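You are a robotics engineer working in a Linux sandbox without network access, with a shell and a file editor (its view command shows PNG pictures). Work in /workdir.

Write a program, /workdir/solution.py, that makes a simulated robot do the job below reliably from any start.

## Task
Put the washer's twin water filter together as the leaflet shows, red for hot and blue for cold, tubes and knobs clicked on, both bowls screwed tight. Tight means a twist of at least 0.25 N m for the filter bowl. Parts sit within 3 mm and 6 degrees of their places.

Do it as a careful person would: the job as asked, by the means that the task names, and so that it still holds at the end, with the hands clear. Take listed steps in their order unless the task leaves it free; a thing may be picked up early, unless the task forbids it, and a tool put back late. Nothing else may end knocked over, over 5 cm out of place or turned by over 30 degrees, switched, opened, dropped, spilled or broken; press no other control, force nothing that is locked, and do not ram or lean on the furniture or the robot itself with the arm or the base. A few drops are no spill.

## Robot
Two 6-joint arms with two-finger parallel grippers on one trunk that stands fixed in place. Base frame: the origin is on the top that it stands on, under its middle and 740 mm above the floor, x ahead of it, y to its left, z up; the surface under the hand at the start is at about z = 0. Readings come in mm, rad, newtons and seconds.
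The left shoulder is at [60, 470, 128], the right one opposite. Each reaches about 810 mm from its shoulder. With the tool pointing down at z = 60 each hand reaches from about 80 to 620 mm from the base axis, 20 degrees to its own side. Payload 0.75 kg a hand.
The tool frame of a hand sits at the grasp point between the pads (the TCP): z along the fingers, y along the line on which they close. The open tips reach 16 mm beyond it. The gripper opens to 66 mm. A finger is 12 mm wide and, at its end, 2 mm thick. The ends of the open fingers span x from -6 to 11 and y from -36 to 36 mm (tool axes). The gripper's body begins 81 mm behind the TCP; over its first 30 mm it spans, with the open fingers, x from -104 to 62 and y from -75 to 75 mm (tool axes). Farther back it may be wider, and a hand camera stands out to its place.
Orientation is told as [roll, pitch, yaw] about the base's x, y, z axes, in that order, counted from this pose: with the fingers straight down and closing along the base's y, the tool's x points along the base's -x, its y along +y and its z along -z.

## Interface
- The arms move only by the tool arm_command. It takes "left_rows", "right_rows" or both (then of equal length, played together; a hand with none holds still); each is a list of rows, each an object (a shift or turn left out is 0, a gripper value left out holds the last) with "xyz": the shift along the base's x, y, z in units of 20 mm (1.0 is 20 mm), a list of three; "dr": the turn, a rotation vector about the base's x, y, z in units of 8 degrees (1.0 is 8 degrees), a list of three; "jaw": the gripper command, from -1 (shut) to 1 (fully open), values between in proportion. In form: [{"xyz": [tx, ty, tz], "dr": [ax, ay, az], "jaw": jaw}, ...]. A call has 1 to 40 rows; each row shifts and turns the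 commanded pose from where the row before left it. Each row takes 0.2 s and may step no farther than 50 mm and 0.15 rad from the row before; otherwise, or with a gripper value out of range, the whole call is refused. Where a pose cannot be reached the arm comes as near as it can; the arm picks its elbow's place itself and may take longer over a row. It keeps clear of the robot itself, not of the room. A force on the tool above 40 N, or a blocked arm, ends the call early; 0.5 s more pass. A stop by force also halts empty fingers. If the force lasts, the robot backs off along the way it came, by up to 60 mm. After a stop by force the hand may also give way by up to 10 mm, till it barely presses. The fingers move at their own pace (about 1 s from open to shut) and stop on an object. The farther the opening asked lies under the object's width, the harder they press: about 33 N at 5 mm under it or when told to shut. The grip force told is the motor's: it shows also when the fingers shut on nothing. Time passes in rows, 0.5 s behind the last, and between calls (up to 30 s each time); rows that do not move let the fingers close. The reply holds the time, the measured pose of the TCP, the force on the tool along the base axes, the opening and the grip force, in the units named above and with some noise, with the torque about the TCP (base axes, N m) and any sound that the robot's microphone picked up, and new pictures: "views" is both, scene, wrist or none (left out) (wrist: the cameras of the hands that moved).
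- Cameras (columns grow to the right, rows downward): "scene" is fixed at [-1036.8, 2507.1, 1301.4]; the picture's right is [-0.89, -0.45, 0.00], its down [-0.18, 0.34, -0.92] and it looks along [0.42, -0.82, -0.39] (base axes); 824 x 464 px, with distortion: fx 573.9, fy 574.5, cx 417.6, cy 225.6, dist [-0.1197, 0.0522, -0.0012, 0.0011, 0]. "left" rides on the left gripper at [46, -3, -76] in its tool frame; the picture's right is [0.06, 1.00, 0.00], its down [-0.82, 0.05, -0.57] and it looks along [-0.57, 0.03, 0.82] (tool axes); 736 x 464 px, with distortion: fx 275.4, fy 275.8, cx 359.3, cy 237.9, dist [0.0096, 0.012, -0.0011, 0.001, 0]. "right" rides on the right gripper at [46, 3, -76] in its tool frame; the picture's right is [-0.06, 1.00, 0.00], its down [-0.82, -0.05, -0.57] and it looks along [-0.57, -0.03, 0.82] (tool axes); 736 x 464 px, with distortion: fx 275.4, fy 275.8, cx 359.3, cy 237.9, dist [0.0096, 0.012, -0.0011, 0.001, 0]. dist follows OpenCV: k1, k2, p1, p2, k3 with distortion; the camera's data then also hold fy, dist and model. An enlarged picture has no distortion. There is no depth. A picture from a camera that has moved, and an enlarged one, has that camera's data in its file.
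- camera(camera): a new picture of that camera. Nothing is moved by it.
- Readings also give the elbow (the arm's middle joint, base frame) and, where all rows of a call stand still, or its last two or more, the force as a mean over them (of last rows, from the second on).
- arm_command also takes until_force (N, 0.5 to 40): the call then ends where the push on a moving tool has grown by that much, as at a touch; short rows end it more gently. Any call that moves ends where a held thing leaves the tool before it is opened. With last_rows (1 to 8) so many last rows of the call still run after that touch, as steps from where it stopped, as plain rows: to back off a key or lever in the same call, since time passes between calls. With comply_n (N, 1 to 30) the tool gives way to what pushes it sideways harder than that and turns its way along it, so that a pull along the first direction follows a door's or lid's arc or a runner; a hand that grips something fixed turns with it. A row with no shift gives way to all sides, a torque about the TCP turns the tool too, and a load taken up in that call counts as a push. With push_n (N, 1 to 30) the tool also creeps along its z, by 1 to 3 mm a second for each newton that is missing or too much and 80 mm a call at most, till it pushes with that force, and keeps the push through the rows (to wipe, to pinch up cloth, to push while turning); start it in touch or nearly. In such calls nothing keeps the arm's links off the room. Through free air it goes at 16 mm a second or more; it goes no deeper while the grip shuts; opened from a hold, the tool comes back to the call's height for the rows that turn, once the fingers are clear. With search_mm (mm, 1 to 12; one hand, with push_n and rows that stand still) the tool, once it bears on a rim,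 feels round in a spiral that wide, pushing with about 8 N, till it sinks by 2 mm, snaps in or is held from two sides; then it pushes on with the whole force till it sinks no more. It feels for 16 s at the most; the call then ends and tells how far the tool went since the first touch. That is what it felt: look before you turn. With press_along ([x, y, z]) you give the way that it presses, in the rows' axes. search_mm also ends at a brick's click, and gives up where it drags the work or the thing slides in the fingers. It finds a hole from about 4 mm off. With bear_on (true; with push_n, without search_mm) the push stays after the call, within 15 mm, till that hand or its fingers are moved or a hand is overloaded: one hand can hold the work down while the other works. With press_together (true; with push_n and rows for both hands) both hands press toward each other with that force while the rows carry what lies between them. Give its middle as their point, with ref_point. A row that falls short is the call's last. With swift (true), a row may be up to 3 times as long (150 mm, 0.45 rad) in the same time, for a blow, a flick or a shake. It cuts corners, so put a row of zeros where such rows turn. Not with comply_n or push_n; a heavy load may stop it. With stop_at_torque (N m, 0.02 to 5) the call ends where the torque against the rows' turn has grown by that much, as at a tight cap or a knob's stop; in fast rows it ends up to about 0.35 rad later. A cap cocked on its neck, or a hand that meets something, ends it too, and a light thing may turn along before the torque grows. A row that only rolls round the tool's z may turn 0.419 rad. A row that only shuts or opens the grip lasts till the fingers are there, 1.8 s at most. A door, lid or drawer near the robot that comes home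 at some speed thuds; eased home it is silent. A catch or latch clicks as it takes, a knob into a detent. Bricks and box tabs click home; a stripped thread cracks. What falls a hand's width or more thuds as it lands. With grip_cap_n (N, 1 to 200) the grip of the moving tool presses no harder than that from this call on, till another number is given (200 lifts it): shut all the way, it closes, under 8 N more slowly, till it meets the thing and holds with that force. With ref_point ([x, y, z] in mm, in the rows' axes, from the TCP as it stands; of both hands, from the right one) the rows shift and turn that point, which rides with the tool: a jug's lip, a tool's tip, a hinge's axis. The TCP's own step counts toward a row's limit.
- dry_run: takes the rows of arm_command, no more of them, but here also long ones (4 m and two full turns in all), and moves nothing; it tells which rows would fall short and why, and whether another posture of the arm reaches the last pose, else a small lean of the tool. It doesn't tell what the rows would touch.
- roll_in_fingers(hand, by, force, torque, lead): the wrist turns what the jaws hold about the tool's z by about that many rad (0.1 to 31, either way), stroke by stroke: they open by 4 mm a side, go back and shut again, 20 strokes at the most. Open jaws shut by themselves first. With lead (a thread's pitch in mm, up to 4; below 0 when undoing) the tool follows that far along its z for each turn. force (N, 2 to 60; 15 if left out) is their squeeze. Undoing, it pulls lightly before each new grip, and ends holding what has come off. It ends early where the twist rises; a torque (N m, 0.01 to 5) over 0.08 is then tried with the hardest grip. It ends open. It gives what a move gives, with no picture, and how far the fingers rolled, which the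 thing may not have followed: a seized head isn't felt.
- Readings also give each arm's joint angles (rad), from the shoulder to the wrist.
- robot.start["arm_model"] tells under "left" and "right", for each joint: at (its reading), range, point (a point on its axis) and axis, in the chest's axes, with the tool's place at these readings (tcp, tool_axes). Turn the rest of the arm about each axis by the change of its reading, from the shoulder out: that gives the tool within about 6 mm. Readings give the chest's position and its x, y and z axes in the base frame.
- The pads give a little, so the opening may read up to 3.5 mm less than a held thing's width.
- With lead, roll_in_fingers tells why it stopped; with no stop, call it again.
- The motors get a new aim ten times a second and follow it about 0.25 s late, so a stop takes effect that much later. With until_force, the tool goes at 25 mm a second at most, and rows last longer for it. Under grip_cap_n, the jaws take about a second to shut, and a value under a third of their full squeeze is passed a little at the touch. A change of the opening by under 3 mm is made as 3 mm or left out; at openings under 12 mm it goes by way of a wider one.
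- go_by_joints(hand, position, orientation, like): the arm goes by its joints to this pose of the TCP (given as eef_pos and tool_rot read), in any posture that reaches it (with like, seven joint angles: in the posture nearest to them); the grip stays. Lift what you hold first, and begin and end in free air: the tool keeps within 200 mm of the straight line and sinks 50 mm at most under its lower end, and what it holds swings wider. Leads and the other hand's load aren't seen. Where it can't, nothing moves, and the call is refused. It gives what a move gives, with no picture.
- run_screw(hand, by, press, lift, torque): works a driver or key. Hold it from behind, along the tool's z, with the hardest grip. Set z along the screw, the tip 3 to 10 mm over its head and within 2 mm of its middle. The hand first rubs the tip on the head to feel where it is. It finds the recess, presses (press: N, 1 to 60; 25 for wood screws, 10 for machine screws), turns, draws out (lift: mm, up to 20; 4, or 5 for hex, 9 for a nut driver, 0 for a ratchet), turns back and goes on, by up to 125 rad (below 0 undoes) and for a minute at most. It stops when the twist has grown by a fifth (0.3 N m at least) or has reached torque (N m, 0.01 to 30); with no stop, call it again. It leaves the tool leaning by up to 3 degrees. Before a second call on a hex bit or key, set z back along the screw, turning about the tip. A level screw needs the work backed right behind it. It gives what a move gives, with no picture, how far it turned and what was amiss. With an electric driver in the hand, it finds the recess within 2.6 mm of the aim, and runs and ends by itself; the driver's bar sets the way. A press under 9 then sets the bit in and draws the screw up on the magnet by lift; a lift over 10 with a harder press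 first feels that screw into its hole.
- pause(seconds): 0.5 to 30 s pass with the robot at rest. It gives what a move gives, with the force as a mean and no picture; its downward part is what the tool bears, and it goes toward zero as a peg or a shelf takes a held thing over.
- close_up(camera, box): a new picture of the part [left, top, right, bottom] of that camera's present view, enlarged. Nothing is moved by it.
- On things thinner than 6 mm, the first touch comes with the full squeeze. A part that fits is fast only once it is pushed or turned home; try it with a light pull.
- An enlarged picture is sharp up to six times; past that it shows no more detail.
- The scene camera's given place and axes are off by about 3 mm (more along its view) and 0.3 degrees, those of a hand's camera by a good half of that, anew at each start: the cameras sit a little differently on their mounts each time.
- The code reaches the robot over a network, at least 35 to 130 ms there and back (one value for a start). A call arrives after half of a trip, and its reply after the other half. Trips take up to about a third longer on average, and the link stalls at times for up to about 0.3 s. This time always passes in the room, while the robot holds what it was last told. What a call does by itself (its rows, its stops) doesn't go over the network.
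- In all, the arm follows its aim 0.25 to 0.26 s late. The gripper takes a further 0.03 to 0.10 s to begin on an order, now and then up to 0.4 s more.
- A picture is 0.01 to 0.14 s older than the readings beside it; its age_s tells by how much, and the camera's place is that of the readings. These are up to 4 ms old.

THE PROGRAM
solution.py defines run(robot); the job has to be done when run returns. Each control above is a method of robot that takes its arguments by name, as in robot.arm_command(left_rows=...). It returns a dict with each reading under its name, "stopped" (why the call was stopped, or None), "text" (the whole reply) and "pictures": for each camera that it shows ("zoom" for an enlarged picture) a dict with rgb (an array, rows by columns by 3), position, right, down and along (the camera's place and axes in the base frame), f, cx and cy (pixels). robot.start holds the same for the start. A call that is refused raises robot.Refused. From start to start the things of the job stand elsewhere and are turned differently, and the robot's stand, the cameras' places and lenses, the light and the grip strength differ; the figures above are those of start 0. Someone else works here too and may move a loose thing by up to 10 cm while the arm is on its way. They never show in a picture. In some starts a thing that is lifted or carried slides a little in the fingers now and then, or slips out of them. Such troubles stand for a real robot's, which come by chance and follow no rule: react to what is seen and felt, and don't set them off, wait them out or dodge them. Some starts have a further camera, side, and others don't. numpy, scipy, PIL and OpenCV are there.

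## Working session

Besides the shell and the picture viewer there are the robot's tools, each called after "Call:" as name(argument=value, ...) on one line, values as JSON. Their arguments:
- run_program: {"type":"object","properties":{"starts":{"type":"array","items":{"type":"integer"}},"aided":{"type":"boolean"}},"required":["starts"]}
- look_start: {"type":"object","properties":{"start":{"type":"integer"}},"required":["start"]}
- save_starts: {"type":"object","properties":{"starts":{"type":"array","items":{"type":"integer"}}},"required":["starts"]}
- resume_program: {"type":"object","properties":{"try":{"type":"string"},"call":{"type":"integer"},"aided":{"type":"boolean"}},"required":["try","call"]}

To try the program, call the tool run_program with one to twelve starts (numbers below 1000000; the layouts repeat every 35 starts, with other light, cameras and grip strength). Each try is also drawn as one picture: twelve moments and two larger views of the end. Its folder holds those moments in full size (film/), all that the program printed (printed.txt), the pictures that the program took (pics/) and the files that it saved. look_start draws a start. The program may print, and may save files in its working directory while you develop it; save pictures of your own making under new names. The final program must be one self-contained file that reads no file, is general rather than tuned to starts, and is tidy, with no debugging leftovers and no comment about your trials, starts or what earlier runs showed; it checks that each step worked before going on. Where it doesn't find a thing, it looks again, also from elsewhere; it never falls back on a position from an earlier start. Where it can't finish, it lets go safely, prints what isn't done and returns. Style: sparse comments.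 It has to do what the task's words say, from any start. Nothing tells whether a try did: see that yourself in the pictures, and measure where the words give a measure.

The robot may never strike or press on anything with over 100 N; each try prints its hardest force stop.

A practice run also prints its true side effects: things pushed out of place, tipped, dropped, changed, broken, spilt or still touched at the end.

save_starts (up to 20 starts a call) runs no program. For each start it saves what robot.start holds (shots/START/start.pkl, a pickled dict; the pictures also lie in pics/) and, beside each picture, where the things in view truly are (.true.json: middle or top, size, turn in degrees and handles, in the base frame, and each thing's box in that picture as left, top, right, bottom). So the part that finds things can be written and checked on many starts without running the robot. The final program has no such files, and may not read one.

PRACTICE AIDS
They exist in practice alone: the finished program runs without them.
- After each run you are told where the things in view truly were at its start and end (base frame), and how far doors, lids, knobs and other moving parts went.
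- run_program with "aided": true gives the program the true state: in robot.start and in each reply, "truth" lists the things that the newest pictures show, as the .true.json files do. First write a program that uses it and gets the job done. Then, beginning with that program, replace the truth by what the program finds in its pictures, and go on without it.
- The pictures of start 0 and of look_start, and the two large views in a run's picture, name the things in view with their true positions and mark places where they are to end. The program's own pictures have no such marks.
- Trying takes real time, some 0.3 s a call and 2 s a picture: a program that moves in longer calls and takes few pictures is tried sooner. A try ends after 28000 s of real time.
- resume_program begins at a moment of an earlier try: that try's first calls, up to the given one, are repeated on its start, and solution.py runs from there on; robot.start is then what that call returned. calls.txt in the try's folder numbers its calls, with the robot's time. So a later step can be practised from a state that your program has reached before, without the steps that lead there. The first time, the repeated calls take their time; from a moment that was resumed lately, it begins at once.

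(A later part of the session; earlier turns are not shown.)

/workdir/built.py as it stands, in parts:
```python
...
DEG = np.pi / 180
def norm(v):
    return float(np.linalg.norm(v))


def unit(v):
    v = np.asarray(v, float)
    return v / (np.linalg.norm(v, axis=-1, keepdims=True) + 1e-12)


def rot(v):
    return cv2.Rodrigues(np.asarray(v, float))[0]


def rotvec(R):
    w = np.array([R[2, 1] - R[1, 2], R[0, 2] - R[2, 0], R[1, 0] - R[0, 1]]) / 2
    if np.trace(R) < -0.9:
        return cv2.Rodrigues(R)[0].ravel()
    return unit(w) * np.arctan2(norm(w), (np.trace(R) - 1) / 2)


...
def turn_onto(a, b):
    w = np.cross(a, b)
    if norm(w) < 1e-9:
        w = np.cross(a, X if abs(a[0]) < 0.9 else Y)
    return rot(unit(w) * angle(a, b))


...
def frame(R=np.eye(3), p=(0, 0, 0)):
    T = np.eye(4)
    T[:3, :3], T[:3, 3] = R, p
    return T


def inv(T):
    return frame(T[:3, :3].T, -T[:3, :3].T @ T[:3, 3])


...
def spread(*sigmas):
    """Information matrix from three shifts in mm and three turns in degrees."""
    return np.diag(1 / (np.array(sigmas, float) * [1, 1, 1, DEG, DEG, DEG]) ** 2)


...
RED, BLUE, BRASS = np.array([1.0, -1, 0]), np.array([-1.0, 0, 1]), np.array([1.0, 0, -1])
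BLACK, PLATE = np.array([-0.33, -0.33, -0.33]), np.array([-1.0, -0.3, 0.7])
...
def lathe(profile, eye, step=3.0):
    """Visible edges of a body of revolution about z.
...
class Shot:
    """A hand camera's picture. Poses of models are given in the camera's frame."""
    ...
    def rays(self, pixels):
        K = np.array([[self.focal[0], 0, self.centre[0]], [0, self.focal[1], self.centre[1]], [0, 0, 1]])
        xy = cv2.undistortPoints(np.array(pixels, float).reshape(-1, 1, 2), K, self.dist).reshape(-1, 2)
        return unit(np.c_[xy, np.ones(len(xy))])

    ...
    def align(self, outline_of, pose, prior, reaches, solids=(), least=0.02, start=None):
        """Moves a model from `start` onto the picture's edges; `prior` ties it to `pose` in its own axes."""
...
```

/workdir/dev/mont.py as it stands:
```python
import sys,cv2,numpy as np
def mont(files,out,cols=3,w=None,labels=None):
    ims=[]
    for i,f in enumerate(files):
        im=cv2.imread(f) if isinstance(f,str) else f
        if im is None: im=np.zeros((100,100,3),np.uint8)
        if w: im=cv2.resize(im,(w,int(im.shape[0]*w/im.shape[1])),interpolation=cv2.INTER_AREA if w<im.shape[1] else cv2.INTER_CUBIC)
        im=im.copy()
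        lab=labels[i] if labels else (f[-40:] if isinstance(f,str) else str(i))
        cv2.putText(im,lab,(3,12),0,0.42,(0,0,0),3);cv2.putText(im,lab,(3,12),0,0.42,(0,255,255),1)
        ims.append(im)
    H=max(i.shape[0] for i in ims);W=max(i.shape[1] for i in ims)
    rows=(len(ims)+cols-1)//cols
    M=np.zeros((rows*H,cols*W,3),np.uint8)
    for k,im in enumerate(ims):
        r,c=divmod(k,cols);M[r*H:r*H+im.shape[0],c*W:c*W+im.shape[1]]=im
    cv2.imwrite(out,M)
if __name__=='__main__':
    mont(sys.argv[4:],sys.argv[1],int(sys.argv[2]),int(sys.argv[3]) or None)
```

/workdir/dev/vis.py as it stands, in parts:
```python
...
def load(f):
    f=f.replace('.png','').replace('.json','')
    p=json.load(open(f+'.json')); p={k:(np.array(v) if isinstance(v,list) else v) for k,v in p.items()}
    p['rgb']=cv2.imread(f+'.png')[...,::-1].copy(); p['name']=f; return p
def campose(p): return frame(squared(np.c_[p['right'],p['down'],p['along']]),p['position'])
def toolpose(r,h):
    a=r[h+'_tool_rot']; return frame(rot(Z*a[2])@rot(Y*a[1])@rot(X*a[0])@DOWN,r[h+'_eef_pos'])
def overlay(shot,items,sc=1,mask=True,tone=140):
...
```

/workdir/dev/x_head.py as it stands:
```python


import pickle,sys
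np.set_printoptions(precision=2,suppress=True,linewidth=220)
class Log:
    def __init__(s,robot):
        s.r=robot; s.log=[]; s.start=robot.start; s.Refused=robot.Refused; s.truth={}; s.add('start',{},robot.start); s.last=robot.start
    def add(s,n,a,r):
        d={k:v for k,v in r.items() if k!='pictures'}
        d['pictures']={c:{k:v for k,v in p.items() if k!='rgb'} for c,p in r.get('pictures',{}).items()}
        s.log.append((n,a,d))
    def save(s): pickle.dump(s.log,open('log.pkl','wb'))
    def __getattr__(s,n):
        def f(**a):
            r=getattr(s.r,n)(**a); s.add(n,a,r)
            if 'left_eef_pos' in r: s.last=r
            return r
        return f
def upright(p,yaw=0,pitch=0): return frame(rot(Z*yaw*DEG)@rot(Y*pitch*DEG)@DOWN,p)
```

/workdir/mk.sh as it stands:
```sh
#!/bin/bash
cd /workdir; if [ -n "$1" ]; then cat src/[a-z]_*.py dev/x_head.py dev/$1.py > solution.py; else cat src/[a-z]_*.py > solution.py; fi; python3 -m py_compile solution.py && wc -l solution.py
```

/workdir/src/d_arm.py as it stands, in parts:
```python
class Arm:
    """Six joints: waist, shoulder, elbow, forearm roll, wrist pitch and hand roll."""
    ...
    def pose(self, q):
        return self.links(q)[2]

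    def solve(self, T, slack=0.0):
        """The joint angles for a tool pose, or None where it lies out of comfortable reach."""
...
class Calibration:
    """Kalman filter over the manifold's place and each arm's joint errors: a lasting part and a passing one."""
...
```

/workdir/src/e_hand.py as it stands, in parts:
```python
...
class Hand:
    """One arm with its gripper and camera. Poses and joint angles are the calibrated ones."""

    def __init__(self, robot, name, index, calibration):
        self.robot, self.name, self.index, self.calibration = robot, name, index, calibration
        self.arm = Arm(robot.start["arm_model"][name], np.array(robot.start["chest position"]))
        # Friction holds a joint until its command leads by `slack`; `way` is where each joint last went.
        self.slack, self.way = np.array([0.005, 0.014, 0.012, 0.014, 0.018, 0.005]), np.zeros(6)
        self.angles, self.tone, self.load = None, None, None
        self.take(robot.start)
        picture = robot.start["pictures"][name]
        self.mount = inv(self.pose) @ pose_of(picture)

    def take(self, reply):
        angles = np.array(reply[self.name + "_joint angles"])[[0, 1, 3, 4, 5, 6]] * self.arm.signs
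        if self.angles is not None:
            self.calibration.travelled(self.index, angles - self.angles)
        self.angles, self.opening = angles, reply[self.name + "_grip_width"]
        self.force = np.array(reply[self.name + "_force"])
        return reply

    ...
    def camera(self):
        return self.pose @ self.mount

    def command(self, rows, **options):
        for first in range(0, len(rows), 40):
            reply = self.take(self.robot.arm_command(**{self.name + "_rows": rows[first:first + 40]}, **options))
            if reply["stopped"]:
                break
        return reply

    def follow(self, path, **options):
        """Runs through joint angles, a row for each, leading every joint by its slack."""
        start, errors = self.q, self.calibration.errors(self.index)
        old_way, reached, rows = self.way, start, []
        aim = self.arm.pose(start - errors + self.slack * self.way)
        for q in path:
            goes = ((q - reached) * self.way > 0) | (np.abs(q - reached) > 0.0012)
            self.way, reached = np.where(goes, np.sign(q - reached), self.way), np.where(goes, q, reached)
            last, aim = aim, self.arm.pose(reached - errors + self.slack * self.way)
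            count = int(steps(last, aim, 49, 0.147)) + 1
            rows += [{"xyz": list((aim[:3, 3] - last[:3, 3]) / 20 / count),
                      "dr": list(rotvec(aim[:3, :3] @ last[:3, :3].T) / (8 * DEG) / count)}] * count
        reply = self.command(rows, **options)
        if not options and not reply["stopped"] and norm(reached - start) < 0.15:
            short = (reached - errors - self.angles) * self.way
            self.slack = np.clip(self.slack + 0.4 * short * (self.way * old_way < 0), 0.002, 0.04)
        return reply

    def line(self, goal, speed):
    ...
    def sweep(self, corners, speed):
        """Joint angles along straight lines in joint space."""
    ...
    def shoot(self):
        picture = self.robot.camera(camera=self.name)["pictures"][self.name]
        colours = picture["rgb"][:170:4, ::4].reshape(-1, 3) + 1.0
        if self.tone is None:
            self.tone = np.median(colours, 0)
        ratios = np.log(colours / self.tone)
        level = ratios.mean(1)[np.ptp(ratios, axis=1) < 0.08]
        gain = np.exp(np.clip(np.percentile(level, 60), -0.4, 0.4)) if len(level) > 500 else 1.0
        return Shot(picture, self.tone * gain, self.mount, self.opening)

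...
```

Call:
run_program(starts=[1,20,14], aided=true)

```text
start 1: the program ran to its end; ended at 141 s after 200 calls; force stops 0; side effects: none; picture: runs/008_start1/film.png
truly, at the start (base frame, mm): filter manifold middle [239.0, 25.0, 31.0], turned -88.0 degrees; bowl seal middle [205.0, 392.0, 5.0], turned -7.0 degrees; red cartridge middle [254.0, -238.0, 34.0], turned -44.0 degrees; bowl seal middle [517.0, -305.0, 5.0], turned 154.0 degrees; blue cartridge middle [384.0, 197.0, 34.0], turned -4.0 degrees; strainer tube middle [261.0, 280.0, 42.0], turned -57.0 degrees; filter bowl middle [416.0, 361.0, 28.0], turned -149.0 degrees; red valve knob middle [407.0, 254.0, 11.0], turned 82.0 degrees; strainer tube middle [426.0, -184.0, 42.0], turned -122.0 degrees; filter bowl middle [454.0, -47.0, 28.0], turned -120.0 degrees; blue valve knob middle [390.0, -294.0, 11.0], turned 115.0 degrees; holder block middle [426.0, -184.0, 11.0], turned -122.0 degrees; holder block middle [261.0, 280.0, 11.0], turned -57.0 degrees; leaflet middle [640.0, 34.0, 133.0], turned -92.0 degrees
truly, at the end (base frame, mm): filter manifold middle [239.0, 25.0, 31.0], turned -88.0 degrees; bowl seal middle [205.0, 392.0, 5.0], turned -7.0 degrees; red cartridge middle [254.0, -238.0, 34.0], turned -44.0 degrees; bowl seal middle [517.0, -305.0, 5.0], turned 154.0 degrees; blue cartridge middle [384.0, 197.0, 34.0], turned -4.0 degrees; strainer tube middle [261.0, 280.0, 42.0], turned -57.0 degrees; filter bowl middle [416.0, 361.0, 28.0], turned -149.0 degrees; red valve knob middle [407.0, 254.0, 11.0], turned 82.0 degrees; strainer tube middle [426.0, -184.0, 42.0], turned -122.0 degrees; filter bowl middle [454.0, -47.0, 28.0], turned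 -120.0 degrees; blue valve knob middle [390.0, -294.0, 11.0], turned 115.0 degrees; holder block middle [261.0, 280.0, 11.0], turned -57.0 degrees; holder block middle [426.0, -184.0, 11.0], turned -122.0 degrees
True True [-1.1  1.1 -1. ] [ 0.4 -0.4  1.3] [ 0.2 -0.5  0.8] [ 0.5 -0.5 -2. ] [ 0.2 -1.7 -0.6] [-1.7  1.5 -1.3] [ 0.6 -1.6  0.1] [ 4. 12.  9.  2.  6.  2.]
[ 1.7 -0.5  1.8] [-0.2  0.6  0. ] [-1.3  0.   0.2] [-0.1  0.5  0. ] [-0.3  0.4 -0.4] [-0.1 -1.8 -0.5] [-0.6  0.6  0.4] [ 3. 14.  6.  3.  3.  4.]
[ 0.9 -1.8  0.5] [-0.8  1.3 -0.8] [-1.5 -2.1 -0.4] [ 2.   0.6 -0.6] [-1.2  2.6  2.3] [-1.4 -2.3 -1.4] [-0.   0.7  0.6] [ 2. 15.  9.  3.  4.  2.]
[-2.4 -0.8 -1.6] [ 1.6 -0.7  2.7] [-2.5  0.1 -1.1] [-0.9 -0.9 -1.3] [2.3 1.  1.6] [-0.5  0.1  1.1] [-0.3  0.2 -0.2] [ 2. 15.  6.  2.  3.  2.]
[-0.  -0.2 -1.5] [ 0.5  1.3 -0.8] [-1.1 -2.4 -0.6] [-0.4  1.7  0.2] [ 1.1  0.  -1.1] [-0.1  0.5  1.4] [-0.6  0.3 -0. ] [ 2. 13.  8.  3.  3.  3.]
[-2.6  1.5 -0.3] [-1.1  0.5 -2.1] [ 1.3 -0.1  4.3] [1.  0.4 1.7] [-0.3  0.5 -0.9] [-0.4 -0.2  1.2] [-0.2 -0.1 -1.3] [ 3. 13.  8.  3.  4.  3.]
True True [-1.  -0.2 -1.8] [-0.7 -1.1  0.1] [-1.2  0.4  1.1] [-0.5 -0.1  0.2] [0.6 2.  0.3] [ 2.1 -0.4 -0.3] [ 0.1 -0.5 -0. ] [ 2. 15.  7.  2.  5.  3.]
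[-0.8 -0.1  0.7] [-1.1 -1.1  0.3] [ 1.5 -0.1 -1.2] [-0.4  0.9 -0. ] [-1.5  1.1  1.2] [-0.2 -0.3 -0.2] [ 1.7 -1.   1.1] [ 3. 18.  6.  3.  3.  3.]
[-1.2 -0.4  0.4] [-0.8  0.9  2.5] [ 1.1 -0.6 -1.2] [ 2.5 -0.1 -2.3] [-1.8  0.6  3.9] [ 0.7 -0.8 -1.7] [ 0.5 -0.8 -0.2] [ 3. 16.  5.  3.  4.  2.]
[-0.1  1.   1. ] [-0.3  1.9  0.2] [ 0.6 -0.1  0.9] [ 0.9 -0.8 -1.6] [-2.9  0.9  2.8] [ 1.7 -1.2 -4.4] [0.2 0.1 0.8] [ 4. 14.  2.  3.  8.  3.]
[ 0.1  0.5 -0.1] [ 0.3 -0.3 -2.7] [-0.9  0.8  3.1] [-2.7 -0.   1.7] [ 0.7  1.7 -2.7] [ 0.1 -1.6  0.8] [-0.  -1.6 -0. ] [ 2. 14.  6.  4.  7.  3.]
[-2.3  2.   0.4] [ 0.4 -0.1 -0.8] [0.7 1.  0.4] [0.7 0.9 0.6] [ 0.2  1.  -2.2] [ 0.3 -0.7  1.2] [ 0.2 -0.7  0.6] [ 3. 14.  9.  3.  5.  3.]

start 20: the program ran to its end; ended at 131 s after 200 calls; force stops 0; side effects: none; picture: runs/008_start20/film.png
truly, at the start (base frame, mm): filter manifold middle [204.0, -10.0, 31.0], turned 63.0 degrees; bowl seal middle [229.0, 215.0, 5.0], turned -94.0 degrees; red cartridge middle [286.0, -222.0, 34.0], turned 4.0 degrees; bowl seal middle [409.0, 63.0, 5.0], turned 109.0 degrees; blue cartridge middle [120.0, 225.0, 34.0], turned -114.0 degrees; strainer tube middle [376.0, 413.0, 42.0], turned -80.0 degrees; filter bowl middle [534.0, 269.0, 28.0], turned -157.0 degrees; red valve knob middle [271.0, 362.0, 11.0], turned -104.0 degrees; strainer tube middle [397.0, -195.0, 42.0], turned -121.0 degrees; filter bowl middle [390.0, 215.0, 28.0], turned 77.0 degrees; blue valve knob middle [412.0, -354.0, 11.0], turned 139.0 degrees; holder block middle [397.0, -195.0, 11.0], turned -121.0 degrees; leaflet middle [630.0, -28.0, 133.0], turned -95.0 degrees; holder block middle [376.0, 413.0, 11.0], turned -80.0 degrees
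truly, at the end (base frame, mm): filter manifold middle [204.0, -10.0, 31.0], turned 63.0 degrees; bowl seal middle [229.0, 215.0, 5.0], turned -94.0 degrees; red cartridge middle [286.0, -222.0, 34.0], turned 4.0 degrees; bowl seal middle [409.0, 63.0, 5.0], turned 109.0 degrees; blue cartridge middle [120.0, 225.0, 34.0], turned -114.0 degrees; strainer tube middle [376.0, 413.0, 42.0], turned -80.0 degrees; filter bowl middle [534.0, 269.0, 28.0], turned -157.0 degrees; red valve knob middle [271.0, 362.0, 11.0], turned -104.0 degrees; strainer tube middle [397.0, -195.0, 42.0], turned -121.0 degrees; filter bowl middle [390.0, 215.0, 28.0], turned 77.0 degrees; blue valve knob middle [412.0, -354.0, 11.0], turned 139.0 degrees; holder block middle [376.0, 413.0, 11.0], turned -80.0 degrees; holder block middle [397.0, -195.0, 11.0], turned -121.0 degrees
True True [-1.3  0.1 -0.2] [ 4.   2.2 -2.8] [-3.8 -4.   3.5] [ 0.7  0.6 -1.3] [0.2 1.2 0.9] [-0.6 -2.1  3.4] [ 0.1 -1.2 -0.7] [ 3. 11.  6.  4.  2.  4.]
[-1.6 -0.4  5.3] [ 1.5  1.1 -3.7] [ 1.  -0.   2.4] [-0.1  0.9 -0.9] [1.1 0.1 0.1] [-0.1 -2.   1.2] [-0.8  0.7 -1. ] [ 4. 12. 12.  4.  4.  3.]
[0.9 1.3 0.9] [ 2.1  1.3 -0.5] [-0.4 -1.  -0.1] [-0.5  1.9 -1.2] [ 1.6 -1.9  1. ] [-0.4  1.9 -1.7] [-0.5  1.4 -0.7] [ 3. 16.  4.  3.  2.  3.]
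[-0.6  0.2 -1.6] [-0.6 -0.9  3. ] [ 0.3  1.7 -3.1] [ 1.9  1.1 -2.2] [-0.9 -0.7  0.7] [-0.7 -0.2  2.1] [ 0.4  1.2 -1.3] [ 3. 16.  7.  2.  2.  3.]
[ 1.9 -2.6  1.3] [ 0.1 -0.7 -1.5] [ 2.5  2.7 -0.2] [-2.6 -1.   2.6] [ 1.1 -0.7 -1.6] [ 0.6 -2.1 -0.1] [-2.7  1.9 -0.7] [ 3. 16.  9.  2.  8.  4.]
[-0.3  0.5  1.1] [ 0.5  0.5 -0.7] [ 0.5 -0.2  0.1] [-0.7 -1.8  1.3] [0.4 0.4 0.3] [-0.5  0.7  0.3] [ 0.  -0.2 -1.2] [ 3. 17.  9.  2.  4.  2.]
True True [-0.3  0.3  0.9] [ 0.5 -0.9 -1.3] [-0.4 -1.1 -0.7] [1.1 1.5 1. ] [ 0.3 -1.   0.6] [-2.9 -0.1 -4. ] [-0.1 -0.3  1.9] [ 3. 13.  5.  2.  3.  3.]
[0.4 0.  1.9] [-0.1  1.2 -1.3] [-0.9  1.   3.3] [ 1.2 -1.2  1.3] [ 0.1  0.5 -2. ] [-0.8 -1.1  1.2] [ 1.2 -0.8 -0.4] [ 3. 13.  5.  3.  4.  3.]
[-1.2 -2.1 -1.1] [-2.2 -1.  -3.4] [-0.5  0.3 -0.6] [1.4 1.4 3. ] [ 0.3 -1.6 -0.7] [ 1.  -0.5  0.3] [-0.5  1.   0.2] [ 2. 15.  7.  2.  5.  2.]
[-1.3  0.2 -1.2] [-0.4  0.9 -2.8] [-0.4  0.8  1.8] [-1.6  1.9 -1.4] [-1.2 -1.7 -2.2] [-0.3 -1.3  0.9] [-0.3  0.3 -1. ] [ 4. 14.  5.  3.  4.  3.]
[ 0.5  0.9 -0.7] [-1.   0.4 -2.1] [-0.3 -1.   0.7] [ 1.  -0.6  0.1] [-0.3  1.  -0.7] [-1.2  0.   1.7] [0.6 0.7 1.4] [ 2. 14.  4.  2.  2.  2.]
[-0.4 -1.6 -0.1] [ 1.2  1.  -0.6] [-3.1  0.2 -0.6] [-1.4 -1.2 -0.5] [0.1 0.2 1. ] [-0.8  1.2  0.2] [ 0.2 -2.   1.1] [ 2. 16.  7.  3.  5.  3.]

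start 14: the program ran to its end; ended at 132 s after 200 calls; force stops 0; side effects: none; picture: runs/008_start14/film.png
truly, at the start (base frame, mm): filter manifold middle [194.0, 41.0, 31.0], turned -64.0 degrees; bowl seal middle [539.0, 319.0, 5.0], turned -13.0 degrees; red cartridge middle [325.0, -242.0, 34.0], turned -95.0 degrees; bowl seal middle [169.0, -354.0, 5.0], turned 81.0 degrees; blue cartridge middle [154.0, 351.0, 34.0], turned 160.0 degrees; strainer tube middle [289.0, 279.0, 42.0], turned -52.0 degrees; filter bowl middle [408.0, 176.0, 28.0], turned 129.0 degrees; red valve knob middle [447.0, 415.0, 11.0], turned 57.0 degrees; strainer tube middle [340.0, -341.0, 42.0], turned -129.0 degrees; filter bowl middle [406.0, -102.0, 28.0], turned -66.0 degrees; blue valve knob middle [110.0, -179.0, 11.0], turned 87.0 degrees; holder block middle [340.0, -341.0, 11.0], turned -129.0 degrees; holder block middle [289.0, 279.0, 11.0], turned -52.0 degrees; leaflet middle [640.0, -1.0, 133.0], turned -86.0 degrees
truly, at the end (base frame, mm): filter manifold middle [194.0, 41.0, 31.0], turned -64.0 degrees; bowl seal middle [539.0, 319.0, 5.0], turned -13.0 degrees; red cartridge middle [325.0, -242.0, 34.0], turned -95.0 degrees; bowl seal middle [169.0, -354.0, 5.0], turned 81.0 degrees; blue cartridge middle [154.0, 351.0, 34.0], turned 160.0 degrees; strainer tube middle [289.0, 279.0, 42.0], turned -52.0 degrees; filter bowl middle [408.0, 176.0, 28.0], turned 129.0 degrees; red valve knob middle [447.0, 415.0, 11.0], turned 57.0 degrees; strainer tube middle [340.0, -341.0, 42.0], turned -129.0 degrees; filter bowl middle [406.0, -102.0, 28.0], turned -66.0 degrees; blue valve knob middle [110.0, -179.0, 11.0], turned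 87.0 degrees; holder block middle [340.0, -341.0, 11.0], turned -129.0 degrees; holder block middle [289.0, 279.0, 11.0], turned -52.0 degrees
True True [ 0.1 -0.8 -0.5] [-1.   0.5 -1.7] [0.2 0.2 0.6] [ 2.6 -0.7  2.5] [-1.3  0.2 -0.5] [ 0.9 -0.7  0.9] [ 0.4 -0.6 -0.3] [ 2. 14.  7.  2.  4.  5.]
[-0.6 -0.1 -2.1] [-1.9  0.1 -1.8] [-0.5 -0.2 -0.3] [-0.1  0.4 -0.2] [ 1.7 -0.6  1.8] [-1.8 -0.2 -1.8] [-0.   0.3  0.5] [ 2. 13.  7.  4.  3.  5.]
[-0.7 -0.7 -0.9] [-1.3 -1.3 -2.1] [-0.  -0.5  1. ] [0.8 0.5 1.3] [ 0.1  0.2 -0.6] [0.3 0.3 1.1] [-1.4  0.7 -1.3] [ 3. 12.  7.  3.  3.  2.]
[-1.1 -0.   1.5] [-1.2  0.4 -1.2] [-0.5  0.5 -0.7] [ 1.2 -0.   2.8] [0.7 0.3 0.6] [-1.1 -1.2 -0.5] [-0.9 -1.1  0.3] [ 3. 13.  7.  4.  3.  2.]
[ 0.4  1.3 -0.4] [-0.   0.1 -0.7] [-0.3 -0.7 -0.6] [ 0.1 -0.7  0.7] [0.7 1.3 0. ] [-0.9 -1.2  1.3] [-0.1 -2.1 -0.2] [ 3. 11.  7.  2.  5.  2.]
[0.1 0.7 1.4] [ 0.8  0.4 -1.1] [-0.6  0.  -1. ] [-0.7  0.3  1.8] [ 1.5 -0.3  0.5] [-1.4  0.3  0.3] [-1.   0.2  0. ] [ 3. 11.  6.  2.  2.  3.]
True True [-1.2 -0.7  0.3] [ 0.  -0.8 -0.8] [1.  2.  0.4] [-0.8 -0.5 -0. ] [-0.8 -0.5  0.3] [ 3.1  1.4 -1.2] [ 0.3 -1.2  1. ] [ 2. 15.  7.  2.  2.  4.]
[-0.8  0.1 -0.4] [0.6 1.  1.2] [ 0.3 -0.8  1.2] [ 0.5 -1.9 -0.9] [-1.1  1.6 -0.9] [ 1.4 -1.6 -2.5] [ 0.1 -0.   1. ] [ 2. 16.  3.  2.  5.  2.]
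[ 0.1 -1.1 -2.9] [-1.1 -1.   1.6] [ 1.6 -1.1  1.4] [ 1.1 -0.9 -1.8] [-1.   1.1  3.2] [0.6 0.6 1.4] [-0.3 -0.7  0. ] [ 2. 15.  3.  4.  3.  2.]
[-0.2 -0.7  0.5] [ 1.4 -0.7 -1.9] [0.3 0.4 4.2] [-2.7  2.1  1.6] [ 0.3 -1.6 -2.3] [1.8 0.6 1.3] [ 0.6 -0.2 -0.4] [ 2. 16.  4.  2.  7.  4.]
[-0.7  1.2  0.5] [-0.8  0.2 -0. ] [-0.7  0.1 -0.3] [0.8 0.6 1.3] [-0.3 -1.5 -1.6] [ 0.8  0.6 -0.5] [1.1 0.3 0.1] [ 3. 15.  6.  5.  6.  4.]
[-2.  -0.1 -2.6] [ 0.3  0.1 -0.6] [0.  0.4 2.7] [ 0.8 -1.  -1. ] [-1.1 -0.1 -1.4] [ 0.9 -0.3 -0.1] [0.7 0.3 0.3] [ 3. 16.  7.  4.  4.  2.]
```

```bash
cd /workdir; cat > dev/t7.py <<'EOF'
from vis import *
d=sys.argv[1]
L=pickle.load(open(d+'/log.pkl','rb')); st=L[0][2]; h='left'; A=Arm(st['arm_model'][h],np.array(st['chest position']))
cmd=toolpose(st,h); q0=None; n=0
for name,a,r in L[1:]:
    if name=='arm_command' and h+'_rows' in a:
        c0=A.solve(cmd,1)
        for row in a[h+'_rows']: cmd=frame(rot(np.array(row.get('dr',[0,0,0]))*8*DEG)@cmd[:3,:3],cmd[:3,3]+20*np.array(row.get('xyz',[0,0,0])))
        q=np.array(r[h+'_joint angles'])[[0,1,3,4,5,6]]*A.signs; c=A.solve(cmd,1); n+=1
        if q0 is not None and 5<n<36: print(len(a[h+'_rows']),r['clock'],'dc',((c-c0)*1e3).round().astype(int),'dq',((q-q0)*1e3).round().astype(int),'lag',((c-q)*1e3).round().astype(int),r[h+'_force'])
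        q0=q
EOF
python3 dev/t7.py runs/008_start1
```

```text
1 16.4 dc [ 13 -32 -61 -59  68  23] dq [ 12  -9 -38 -49  59  15] lag [  4 -11 -22 -12   9   6] [-0.5, -0.3, -3.3]
3 17.6 dc [   1   45   68   31 -102    1] dq [  4  21  49  21 -90   6] lag [ 0 14 -3 -2 -2  1] [-0.2, -0.8, 3.3]
1 18.7 dc [  0   3 -26 -17  19 -15] dq [  0   0  -7  -7   7 -14] lag [  0  16 -22 -12   9   0] [-2.9, 5.9, -0.4]
1 19.7 dc [ 1  3  0  0  1 14] dq [-2  4 -6 -2  5  7] lag [  3  15 -16 -10   5   8] [-3.0, 7.0, -1.1]
1 20.9 dc [  1   0  24  -1 -17   5] dq [  2   1   9   2 -12   5] lag [  3  14  -1 -13   0   8] [1.8, -1.1, 2.7]
1 21.9 dc [  2 -27 -20  -1  14   0] dq [ 0 -3  0 -7  3  2] lag [  4 -10 -22  -6  11   5] [0.4, -0.8, -4.1]
1 23.2 dc [  1  36  34  15 -36  -8] dq [  3  12  17  11 -24  -4] lag [ 2 14 -4 -2 -1  1] [0.6, -1.3, 2.0]
1 24.3 dc [-11  10  16 -12 -29   7] dq [ -5   9  20  -7 -33   4] lag [-4 15 -8 -7  3  4] [0.9, -1.4, 2.1]
3 25.7 dc [ 13 -68 -91   0 132   1] dq [  7 -40 -86  -2 131   3] lag [  2 -13 -13  -5   3   2] [0.0, -0.6, -1.9]
3 26.9 dc [ -8  40  64   8 -76  -6] dq [ -3  17  44   2 -63  -2] lag [ -3  10   7   1 -10  -1] [0.5, -1.1, 2.8]
1 28.0 dc [  7 -30  13   1 -11  -1] dq [  1  -7  17   3 -16  -3] lag [  3 -12   3   0  -5   1] [3.0, -5.7, -0.5]
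1 29.0 dc [  0  26 -20  -8  17   6] dq [ 0 -2  0  0  5  0] lag [  3  16 -18  -8   7   7] [-2.7, 5.2, -1.3]
1 30.1 dc [ 0  4 -5 -2  1  3] dq [ 0  4 -3  0  0  0] lag [  3  16 -20 -10   8  10] [-2.6, 5.9, -0.9]
1 31.1 dc [ 0  0 -1 -2  1  3] dq [ 0  5 -5  0  5  5] lag [  3  12 -15 -12   4   8] [-2.7, 5.8, -1.6]
1 32.1 dc [  0   6  44  -2 -47  -8] dq [  0   0  33  -9 -41   0] lag [ 3 18 -5 -4 -1  0] [0.0, -1.6, 2.5]
1 33.2 dc [  0  17   9  15 -21  -2] dq [  0  18   8   9 -20   0] lag [ 3 16 -4  1 -3 -2] [0.0, -1.0, 2.7]
3 34.6 dc [-17 -67 -91  -9 124 -12] dq [-12 -39 -78   0 110 -10] lag [ -2 -12 -16  -7  11  -4] [-0.5, 0.3, -4.0]
2 35.7 dc [  0  44  56  -2 -66  -2] dq [  0  14  42  -5 -52  -4] lag [-2 17 -3 -4 -3 -2] [1.1, -1.3, 3.3]
1 36.7 dc [ 7  1  1 12  0  9] dq [ 5  2  3  3 -5  4] lag [ 1 16 -5  4  2  3] [-0.2, -0.7, 2.8]
1 37.8 dc [ -7   0 -15 -10  17  -8] dq [-7  0  0  2 10 -5] lag [  1  16 -20  -8   9   0] [-3.2, 5.8, -2.0]
1 38.9 dc [  8   0  -2  -3 -15   7] dq [ 6  5 -8 -5 -7  3] lag [  3  11 -14  -5   1   4] [-1.3, 2.8, 1.0]
1 39.9 dc [  0 -35  21  14  10   0] dq [ 0 -7  1 12  7  0] lag [  3 -17   6  -4   3   4] [3.8, -8.0, -0.7]
2 41.3 dc [ -5  41  25 -13 -41   1] dq [ -6  11  28  -7 -33  -2] lag [  4  13   2 -10  -5   7] [0.8, -1.0, 3.4]
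1 42.3 dc [  8  11  14  -2 -32   3] dq [  7  14   9  -3 -26   7] lag [  5  10   8  -9 -11   3] [0.0, -1.0, 2.4]
2 43.6 dc [ -10  -59 -113    0  128  -13] dq [ -3 -33 -94  -2 112  -7] lag [ -2 -15 -12  -6   5  -3] [0.8, 0.7, -4.0]
3 44.8 dc [ -4  51  63   9 -60  -1] dq [ -4  22  47   5 -48  -3] lag [-2 13  4 -2 -7 -1] [0.3, -1.3, 2.4]
1 46.1 dc [  0 -30 -20  -7  -5   0] dq [-3 -5 -5 -3 -7 -2] lag [  1 -12 -11  -6  -5   1] [2.2, -1.2, -3.0]
1 47.3 dc [ 7 31 17  0 12  7] dq [ 7  2  8 -2  2  9] lag [ 2 17 -2 -4  5  0] [0.3, -0.7, 2.3]
1 48.3 dc [ -8   2 -17   6   0  -9] dq [-5  7 -8  3  5 -9] lag [ -1  12 -11  -1   0   0] [-2.6, 5.4, -0.5]
1 49.4 dc [  6 -33  11  -5 -17   7] dq [  1  -6  -2  -1 -12   5] lag [  4 -15   2  -6  -4   2] [2.9, -6.3, -0.4]
```

```bash
cd /workdir; cat > dev/e5.py <<'EOF'
def run(robot):
    rb=Log(robot); cal=Calibration(); h=Hand(rb,'left',0,cal)
    h.follow(h.sweep([h.q,h.arm.solve(upright([250,100,200]),.1)],45)); rng=np.random.default_rng(1)
    h.slack[:]=0; c=np.zeros(6); a00=None
    def show(tag): print(tag,'%.1f'%rb.last['clock'],((h.angles-a00)*1e3).round().astype(int),end=' | ')
    h.take(rb.pause(seconds=3)); a00=h.angles
    for d in ([20,40,40,40,40,20],[3,3,3,3,3,3],[3,3,3,3,3,3],[3,3,3,3,3,3],[-10,-20,-15,-15,-15,-8],[-3,-8,-5,-5,-5,-3],[-3,-5,-5,-5,-5,-3],[-3,-5,-5,-5,-5,-3],[-10]*6,[20,40,40,40,40,20],[-20,-40,-40,-40,-40,-20]):
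        A=h.arm.pose(a00+c*1e-3); c=c+d; B=h.arm.pose(a00+c*1e-3)
        h.command([{"xyz":list((B[:3,3]-A[:3,3])/20),"dr":list(rotvec(B[:3,:3]@A[:3,:3].T)/(8*DEG))}]); print(c.astype(int),end=''); show('')
        for s in(.5,.5,1,3): h.take(rb.pause(seconds=s)); show('')
        print()
EOF
./mk.sh e5
```

```text
619 solution.py
```

Call:
run_program(starts=[1], aided=true)

```text
start 1: the program ran to its end; ended at 97 s after 57 calls; force stops 0; side effects: none; picture: runs/009_start1/film.png
truly, at the start (base frame, mm): filter manifold middle [239.0, 25.0, 31.0], turned -88.0 degrees; bowl seal middle [205.0, 392.0, 5.0], turned -7.0 degrees; red cartridge middle [254.0, -238.0, 34.0], turned -44.0 degrees; bowl seal middle [517.0, -305.0, 5.0], turned 154.0 degrees; blue cartridge middle [384.0, 197.0, 34.0], turned -4.0 degrees; strainer tube middle [261.0, 280.0, 42.0], turned -57.0 degrees; filter bowl middle [416.0, 361.0, 28.0], turned -149.0 degrees; red valve knob middle [407.0, 254.0, 11.0], turned 82.0 degrees; strainer tube middle [426.0, -184.0, 42.0], turned -122.0 degrees; filter bowl middle [454.0, -47.0, 28.0], turned -120.0 degrees; blue valve knob middle [390.0, -294.0, 11.0], turned 115.0 degrees; holder block middle [426.0, -184.0, 11.0], turned -122.0 degrees; holder block middle [261.0, 280.0, 11.0], turned -57.0 degrees; leaflet middle [640.0, 34.0, 133.0], turned -92.0 degrees
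truly, at the end (base frame, mm): filter manifold middle [239.0, 25.0, 31.0], turned -88.0 degrees; bowl seal middle [205.0, 392.0, 5.0], turned -7.0 degrees; red cartridge middle [254.0, -238.0, 34.0], turned -44.0 degrees; bowl seal middle [517.0, -305.0, 5.0], turned 154.0 degrees; blue cartridge middle [384.0, 197.0, 34.0], turned -4.0 degrees; strainer tube middle [261.0, 280.0, 42.0], turned -57.0 degrees; filter bowl middle [416.0, 361.0, 28.0], turned -149.0 degrees; red valve knob middle [407.0, 254.0, 11.0], turned 82.0 degrees; strainer tube middle [426.0, -184.0, 42.0], turned -122.0 degrees; filter bowl middle [454.0, -47.0, 28.0], turned -120.0 degrees; blue valve knob middle [390.0, -294.0, 11.0], turned 115.0 degrees; holder block middle [426.0, -184.0, 11.0], turned -122.0 degrees; holder block middle [261.0, 280.0, 11.0], turned -57.0 degrees; leaflet middle [640.0, 34.0, 133.0], turned -92.0 degrees
[20 40 40 40 40 20] 5.5 [22 15 38 40 35 20] |  6.6 [22 15 40 40 35 21] |  7.7 [22 15 42 40 35 21] |  9.4 [22 15 42 40 35 21] |  13.0 [22 17 44 40 35 21] | 
[23 43 43 43 43 23] 13.8 [22 21 47 45 39 21] |  14.9 [22 21 47 45 39 21] |  16.1 [22 21 47 45 39 21] |  17.7 [22 21 47 45 40 21] |  21.4 [22 22 47 45 40 21] | 
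[26 46 46 46 46 26] 22.2 [22 22 52 45 40 21] |  23.4 [22 22 52 47 40 21] |  24.6 [22 22 52 47 40 21] |  26.2 [22 22 54 47 40 21] |  29.8 [22 22 54 47 40 21] | 
[29 49 49 49 49 29] 30.7 [24 22 56 49 40 23] |  31.8 [26 22 58 49 40 23] |  32.9 [26 22 58 49 40 23] |  34.5 [26 22 58 51 40 23] |  38.2 [26 24 59 51 40 23] | 
[19 29 34 34 34 21] 39.1 [19 22 56 42 32 18] |  40.2 [19 22 56 40 30 18] |  41.3 [19 22 54 40 30 18] |  43.0 [19 22 54 40 30 18] |  46.6 [19 21 52 38 30 18] | 
[16 21 29 29 29 18] 47.4 [19 21 51 33 25 18] |  48.5 [19 19 51 33 23 18] |  49.7 [19 19 49 33 23 18] |  51.3 [19 17 49 33 23 18] |  54.9 [19 15 47 33 23 18] | 
[13 16 24 24 24 15] 55.8 [12 14 47 31 21 11] |  56.9 [12 14 45 31 21 11] |  58.0 [12 14 45 31 21 11] |  59.6 [12 12 42 31 21 11] |  63.3 [12 12 40 30 21 11] | 
[10 11 19 19 19 12] 64.1 [12  8 40 26 12 11] |  65.2 [12  8 38 26 12 11] |  66.4 [12  7 38 26 12 11] |  68.0 [12  7 38 26 12 11] |  71.7 [12  5 37 24 11 11] | 
[0 1 9 9 9 2] 72.5 [ 1 -2 30 14  5  2] |  73.6 [ 0 -2 30 14  5  2] |  74.8 [ 0 -2 28 14  5  2] |  76.4 [ 0 -4 28 14  5  2] |  80.0 [ 0 -6 26 14  4  2] | 
[20 41 49 49 49 22] 80.8 [17 14 52 47 42 18] |  82.0 [17 14 56 47 42 18] |  83.1 [17 14 56 47 42 18] |  84.7 [17 14 56 47 42 18] |  88.4 [19 15 58 47 44 18] | 
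[0 1 9 9 9 2] 89.2 [ 0  3 24 14 12  2] |  90.3 [-4  3 23 12  7 -1] |  91.5 [-4  1 21 12  7 -1] |  93.1 [-4  1 21 12  7 -1] |  96.8 [-4  0 19 12  5 -1] |
```

```bash
cd /workdir; python3 - <<'EOF'
s=open('src/e_hand.py').read()
s=s.replace('''        # Friction holds a joint until its command leads by `slack`; `way` is where each joint last went.
        self.slack, self.way = np.array([0.005, 0.014, 0.012, 0.014, 0.018, 0.005]), np.zeros(6)
        self.angles, self.tone, self.load = None, None, None
''','''        self.angles, self.way, self.tone, self.load = None, np.zeros(6), None, None
''')
s=s.replace('''    """One arm with its gripper and camera. Poses and joint angles are the calibrated ones."""
''','''    """One arm with its gripper and camera. Poses and joint angles are the calibrated ones."""

    # Friction keeps each joint about this far behind its command, whichever way it goes.
    SLACK = np.array([0.002, 0.013, 0.007, 0.004, 0.004, 0.002])
''')
s=s.replace("self.slack * self.way","self.SLACK * self.way")
s=s.replace("old_way, reached, rows = self.way, start, []","reached, rows = start, []")
s=s.replace('''        reply = self.command(rows, **options)
        if not options and not reply["stopped"] and norm(reached - start) < 0.15:
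            short = (reached - errors - self.angles) * self.way
            self.slack = np.clip(self.slack + 0.4 * short * (self.way * old_way < 0), 0.002, 0.04)
        return reply
''','''        return self.command(rows, **options)
''')
s=s.replace('''self.robot.camera(camera=self.name)["pictures"][self.name]''','''self.command([{"xyz": [0, 0, 0]}], views="wrist")["pictures"][self.name]''')
open('src/e_hand.py','w').write(s)
EOF
cat > dev/t8.py <<'EOF'
from vis import *
P='runs/006_start4/pics/'
for n in('029','032','037','041'):
    p=load(P+n+'_zoom'); print(n,p['rgb'].shape,p['f'],p['cx'],p['cy'],p['position'])
F=np.array
COOL=BLUE
K={'seal':[(24.5,1,BLACK),(25.5,0,BLACK),(28,0,BLACK),(29,1,BLACK),(29,8,BLACK),(28,9,BLACK),(25.5,9,BLACK),(24.5,8,BLACK),(24.5,1,BLACK),(25.5,0,BLACK)],
 'cart':[(0,0,BLUE),(19,0,BLUE),(19,5,None),(19,63,BLUE),(19,68,BLUE),(9,68,BLUE),(9,63,None),(9,0,None)],
 'tube':[(0,0,COOL),(8,0,COOL),(8,78,COOL),(4,84,COOL),(0,84,None)],
 'bowl':[(24,0,BLACK),(28.5,0,BLACK),(28.5,13,BLACK),(26.5,13,COOL),(26.5,85,COOL),(21,91,COOL),(0,91,None)]}
out=[]
for n,k,px,z,R in(('029','seal',(398,235),9,np.eye(3)),('037','cart',(456,280),68,np.eye(3)),('041','tube',(310,452),84,np.eye(3)),('032','bowl',(250,40),27,None)):
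    p=load(P+n+'_zoom'); cam=campose(p); s=Shot(p,np.array([165,160,125.]),frame(np.eye(3),(0,0,0)),66); s.free[:]=1
    sc=p['rgb'].shape[1]/736
    d=cam[:3,:3]@s.rays([F(px)*sc])[0]; top=cam[:3,3]+d*(z-cam[2,3])/d[2]
    if R is None:
        d=cam[:3,:3]@s.rays([F((470,410))*sc])[0]; b=cam[:3,3]+d*(z-cam[2,3])/d[2]; T=frame(turn_onto(Z,unit(top-b)),b)
    else: T=frame(R,top-Z*z)
    f=lambda e:lathe(K[k],e,1.)
    fit=s.align(f,inv(cam)@T,spread(10,10,10,4,4,.1),(40,30,20,12,8,5,3,3),least=.01); print(k,fit.support,(cam@fit.pose)[:3,2:].T)
    out.append(overlay(s,[(f,fit.pose,(),.01)],mask=False,tone=175))
mont(out,'dev/m.png',2,900)
EOF
python3 dev/t8.py
```

```text
029 (461, 736, 3) 1127.5 393.8 581.9 [367.5 165.7 143. ]
032 (461, 736, 3) 846.6 366.3 514.9 [363.5  33.2 181.7]
037 (461, 736, 3) 1270.2 355.8 813.2 [250.7 385.7 204. ]
041 (461, 736, 3) 844.6 378.5 405.0 [269.4 324.1 126.3]
seal 0.5971968288715549 [[  0.    -0.06   1.  ]
 [441.78 169.98   2.37]]
cart 0.4448669201520912 [[  0.    -0.07   1.  ]
 [281.66 400.07   0.49]]
tube 0.3092893012586584 [[ -0.13  -0.05   0.99]
 [454.04 418.47   7.46]]
bowl 0.6492108805858587 [[ -0.91  -0.42   0.  ]
 [485.02  61.94  38.27]]
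```

View /workdir/dev/m.png

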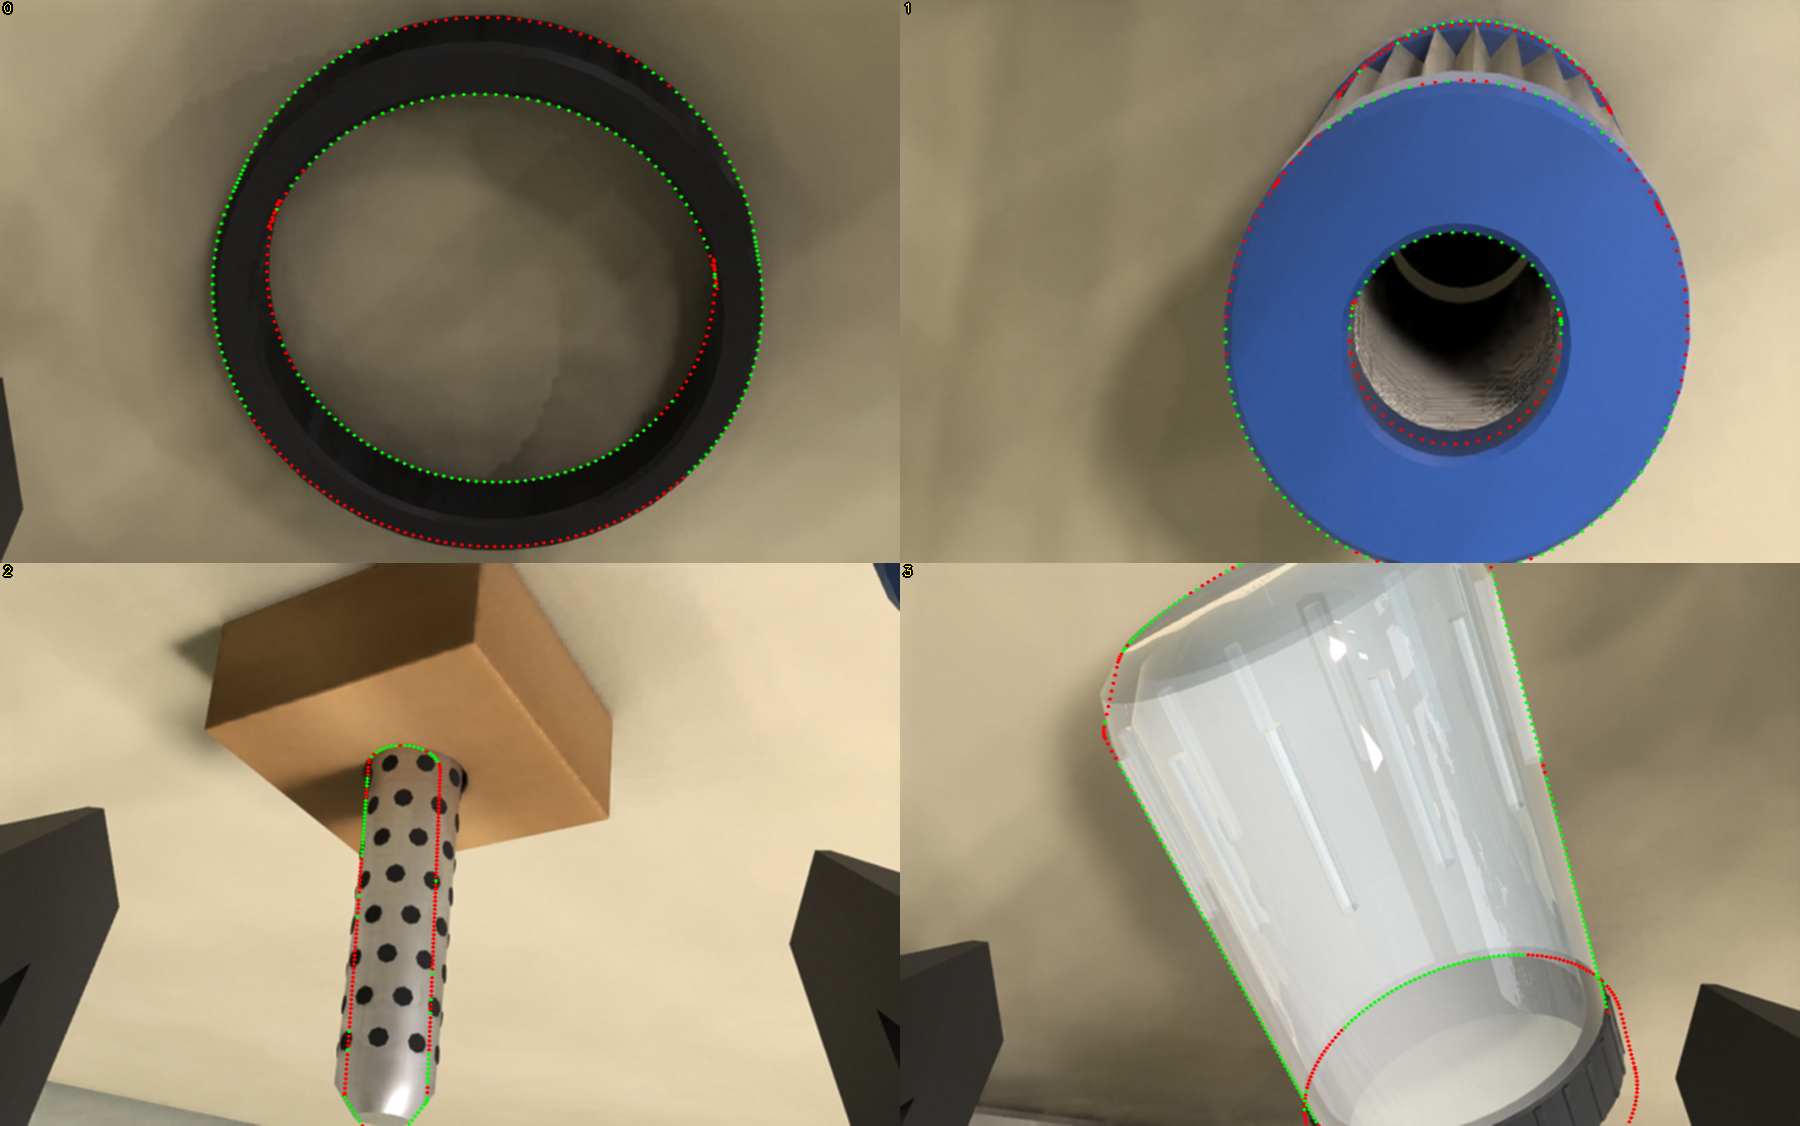

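```bash
cd /workdir
cat > dev/t9.py <<'EOF'
from vis import *
def jac(A,q):
    T=A.pose(q); J=[]
    for e in np.eye(6):
        B=A.pose(q+1e-6*e); J.append(np.r_[(B[:3,3]-T[:3,3])/1e3,rotvec(B[:3,:3]@T[:3,:3].T)]/1e-6)
    return np.array(J).T
for d in sorted(glob.glob('runs/008*')):
  L=pickle.load(open(d+'/log.pkl','rb')); st=L[0][2]
  for h in('left','right'):
    A=Arm(st['arm_model'][h],np.array(st['chest position'])); cmd=toolpose(st,h); D=[]
    for name,a,r in L[1:]:
        if name=='arm_command' and h+'_rows' in a:
            for row in a[h+'_rows']: cmd=frame(rot(np.array(row.get('dr',[0,0,0]))*8*DEG)@cmd[:3,:3],cmd[:3,3]+20*np.array(row.get('xyz',[0,0,0])))
            q=np.array(r[h+'_joint angles'])[[0,1,3,4,5,6]]*A.signs; c=A.solve(cmd,1)
            D.append((c-q,jac(A,q).T@np.r_[r[h+'_force'],r[h+'_wrist_torque']]))
    D=np.array(D)[5:-1]; print(d,h,[ '%.0f(%.2f)'%(np.polyfit(D[:,0,j],D[:,1,j],1)[0],np.corrcoef(D[:,0,j],D[:,1,j])[0,1]) for j in range(6)],D[:,1].std(0))
J=jac(A,q); print(q)
EOF
python3 dev/t9.py
```

```text
runs/008_start1 left ['1(0.01)', '-54(-0.71)', '-125(-0.87)', '-20(-0.56)', '28(0.24)', '-0(-0.03)'] [0.21 0.95 1.27 0.14 0.67 0.03]
runs/008_start1 right ['-18(-0.25)', '-38(-0.59)', '-124(-0.80)', '-4(-0.13)', '37(0.25)', '-2(-0.26)'] [0.25 0.97 1.35 0.1  0.84 0.03]
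runs/008_start14 left ['-21(-0.29)', '-49(-0.75)', '-162(-0.86)', '-13(-0.43)', '40(0.27)', '1(0.11)'] [0.24 0.8  1.2  0.11 0.66 0.03]
runs/008_start14 right ['-16(-0.17)', '-43(-0.68)', '-110(-0.69)', '-10(-0.30)', '15(0.10)', '-1(-0.17)'] [0.27 0.91 1.14 0.13 0.79 0.03]
runs/008_start20 left ['-6(-0.11)', '-47(-0.69)', '-103(-0.76)', '-15(-0.44)', '27(0.21)', '1(0.16)'] [0.23 0.99 1.37 0.11 0.81 0.03]
runs/008_start20 right ['-10(-0.14)', '-43(-0.72)', '-114(-0.78)', '-7(-0.25)', '30(0.26)', '1(0.14)'] [0.21 0.81 1.01 0.1  0.6  0.02]
[-0.04 -0.41  1.77  0.02  1.78 -0.01]
```

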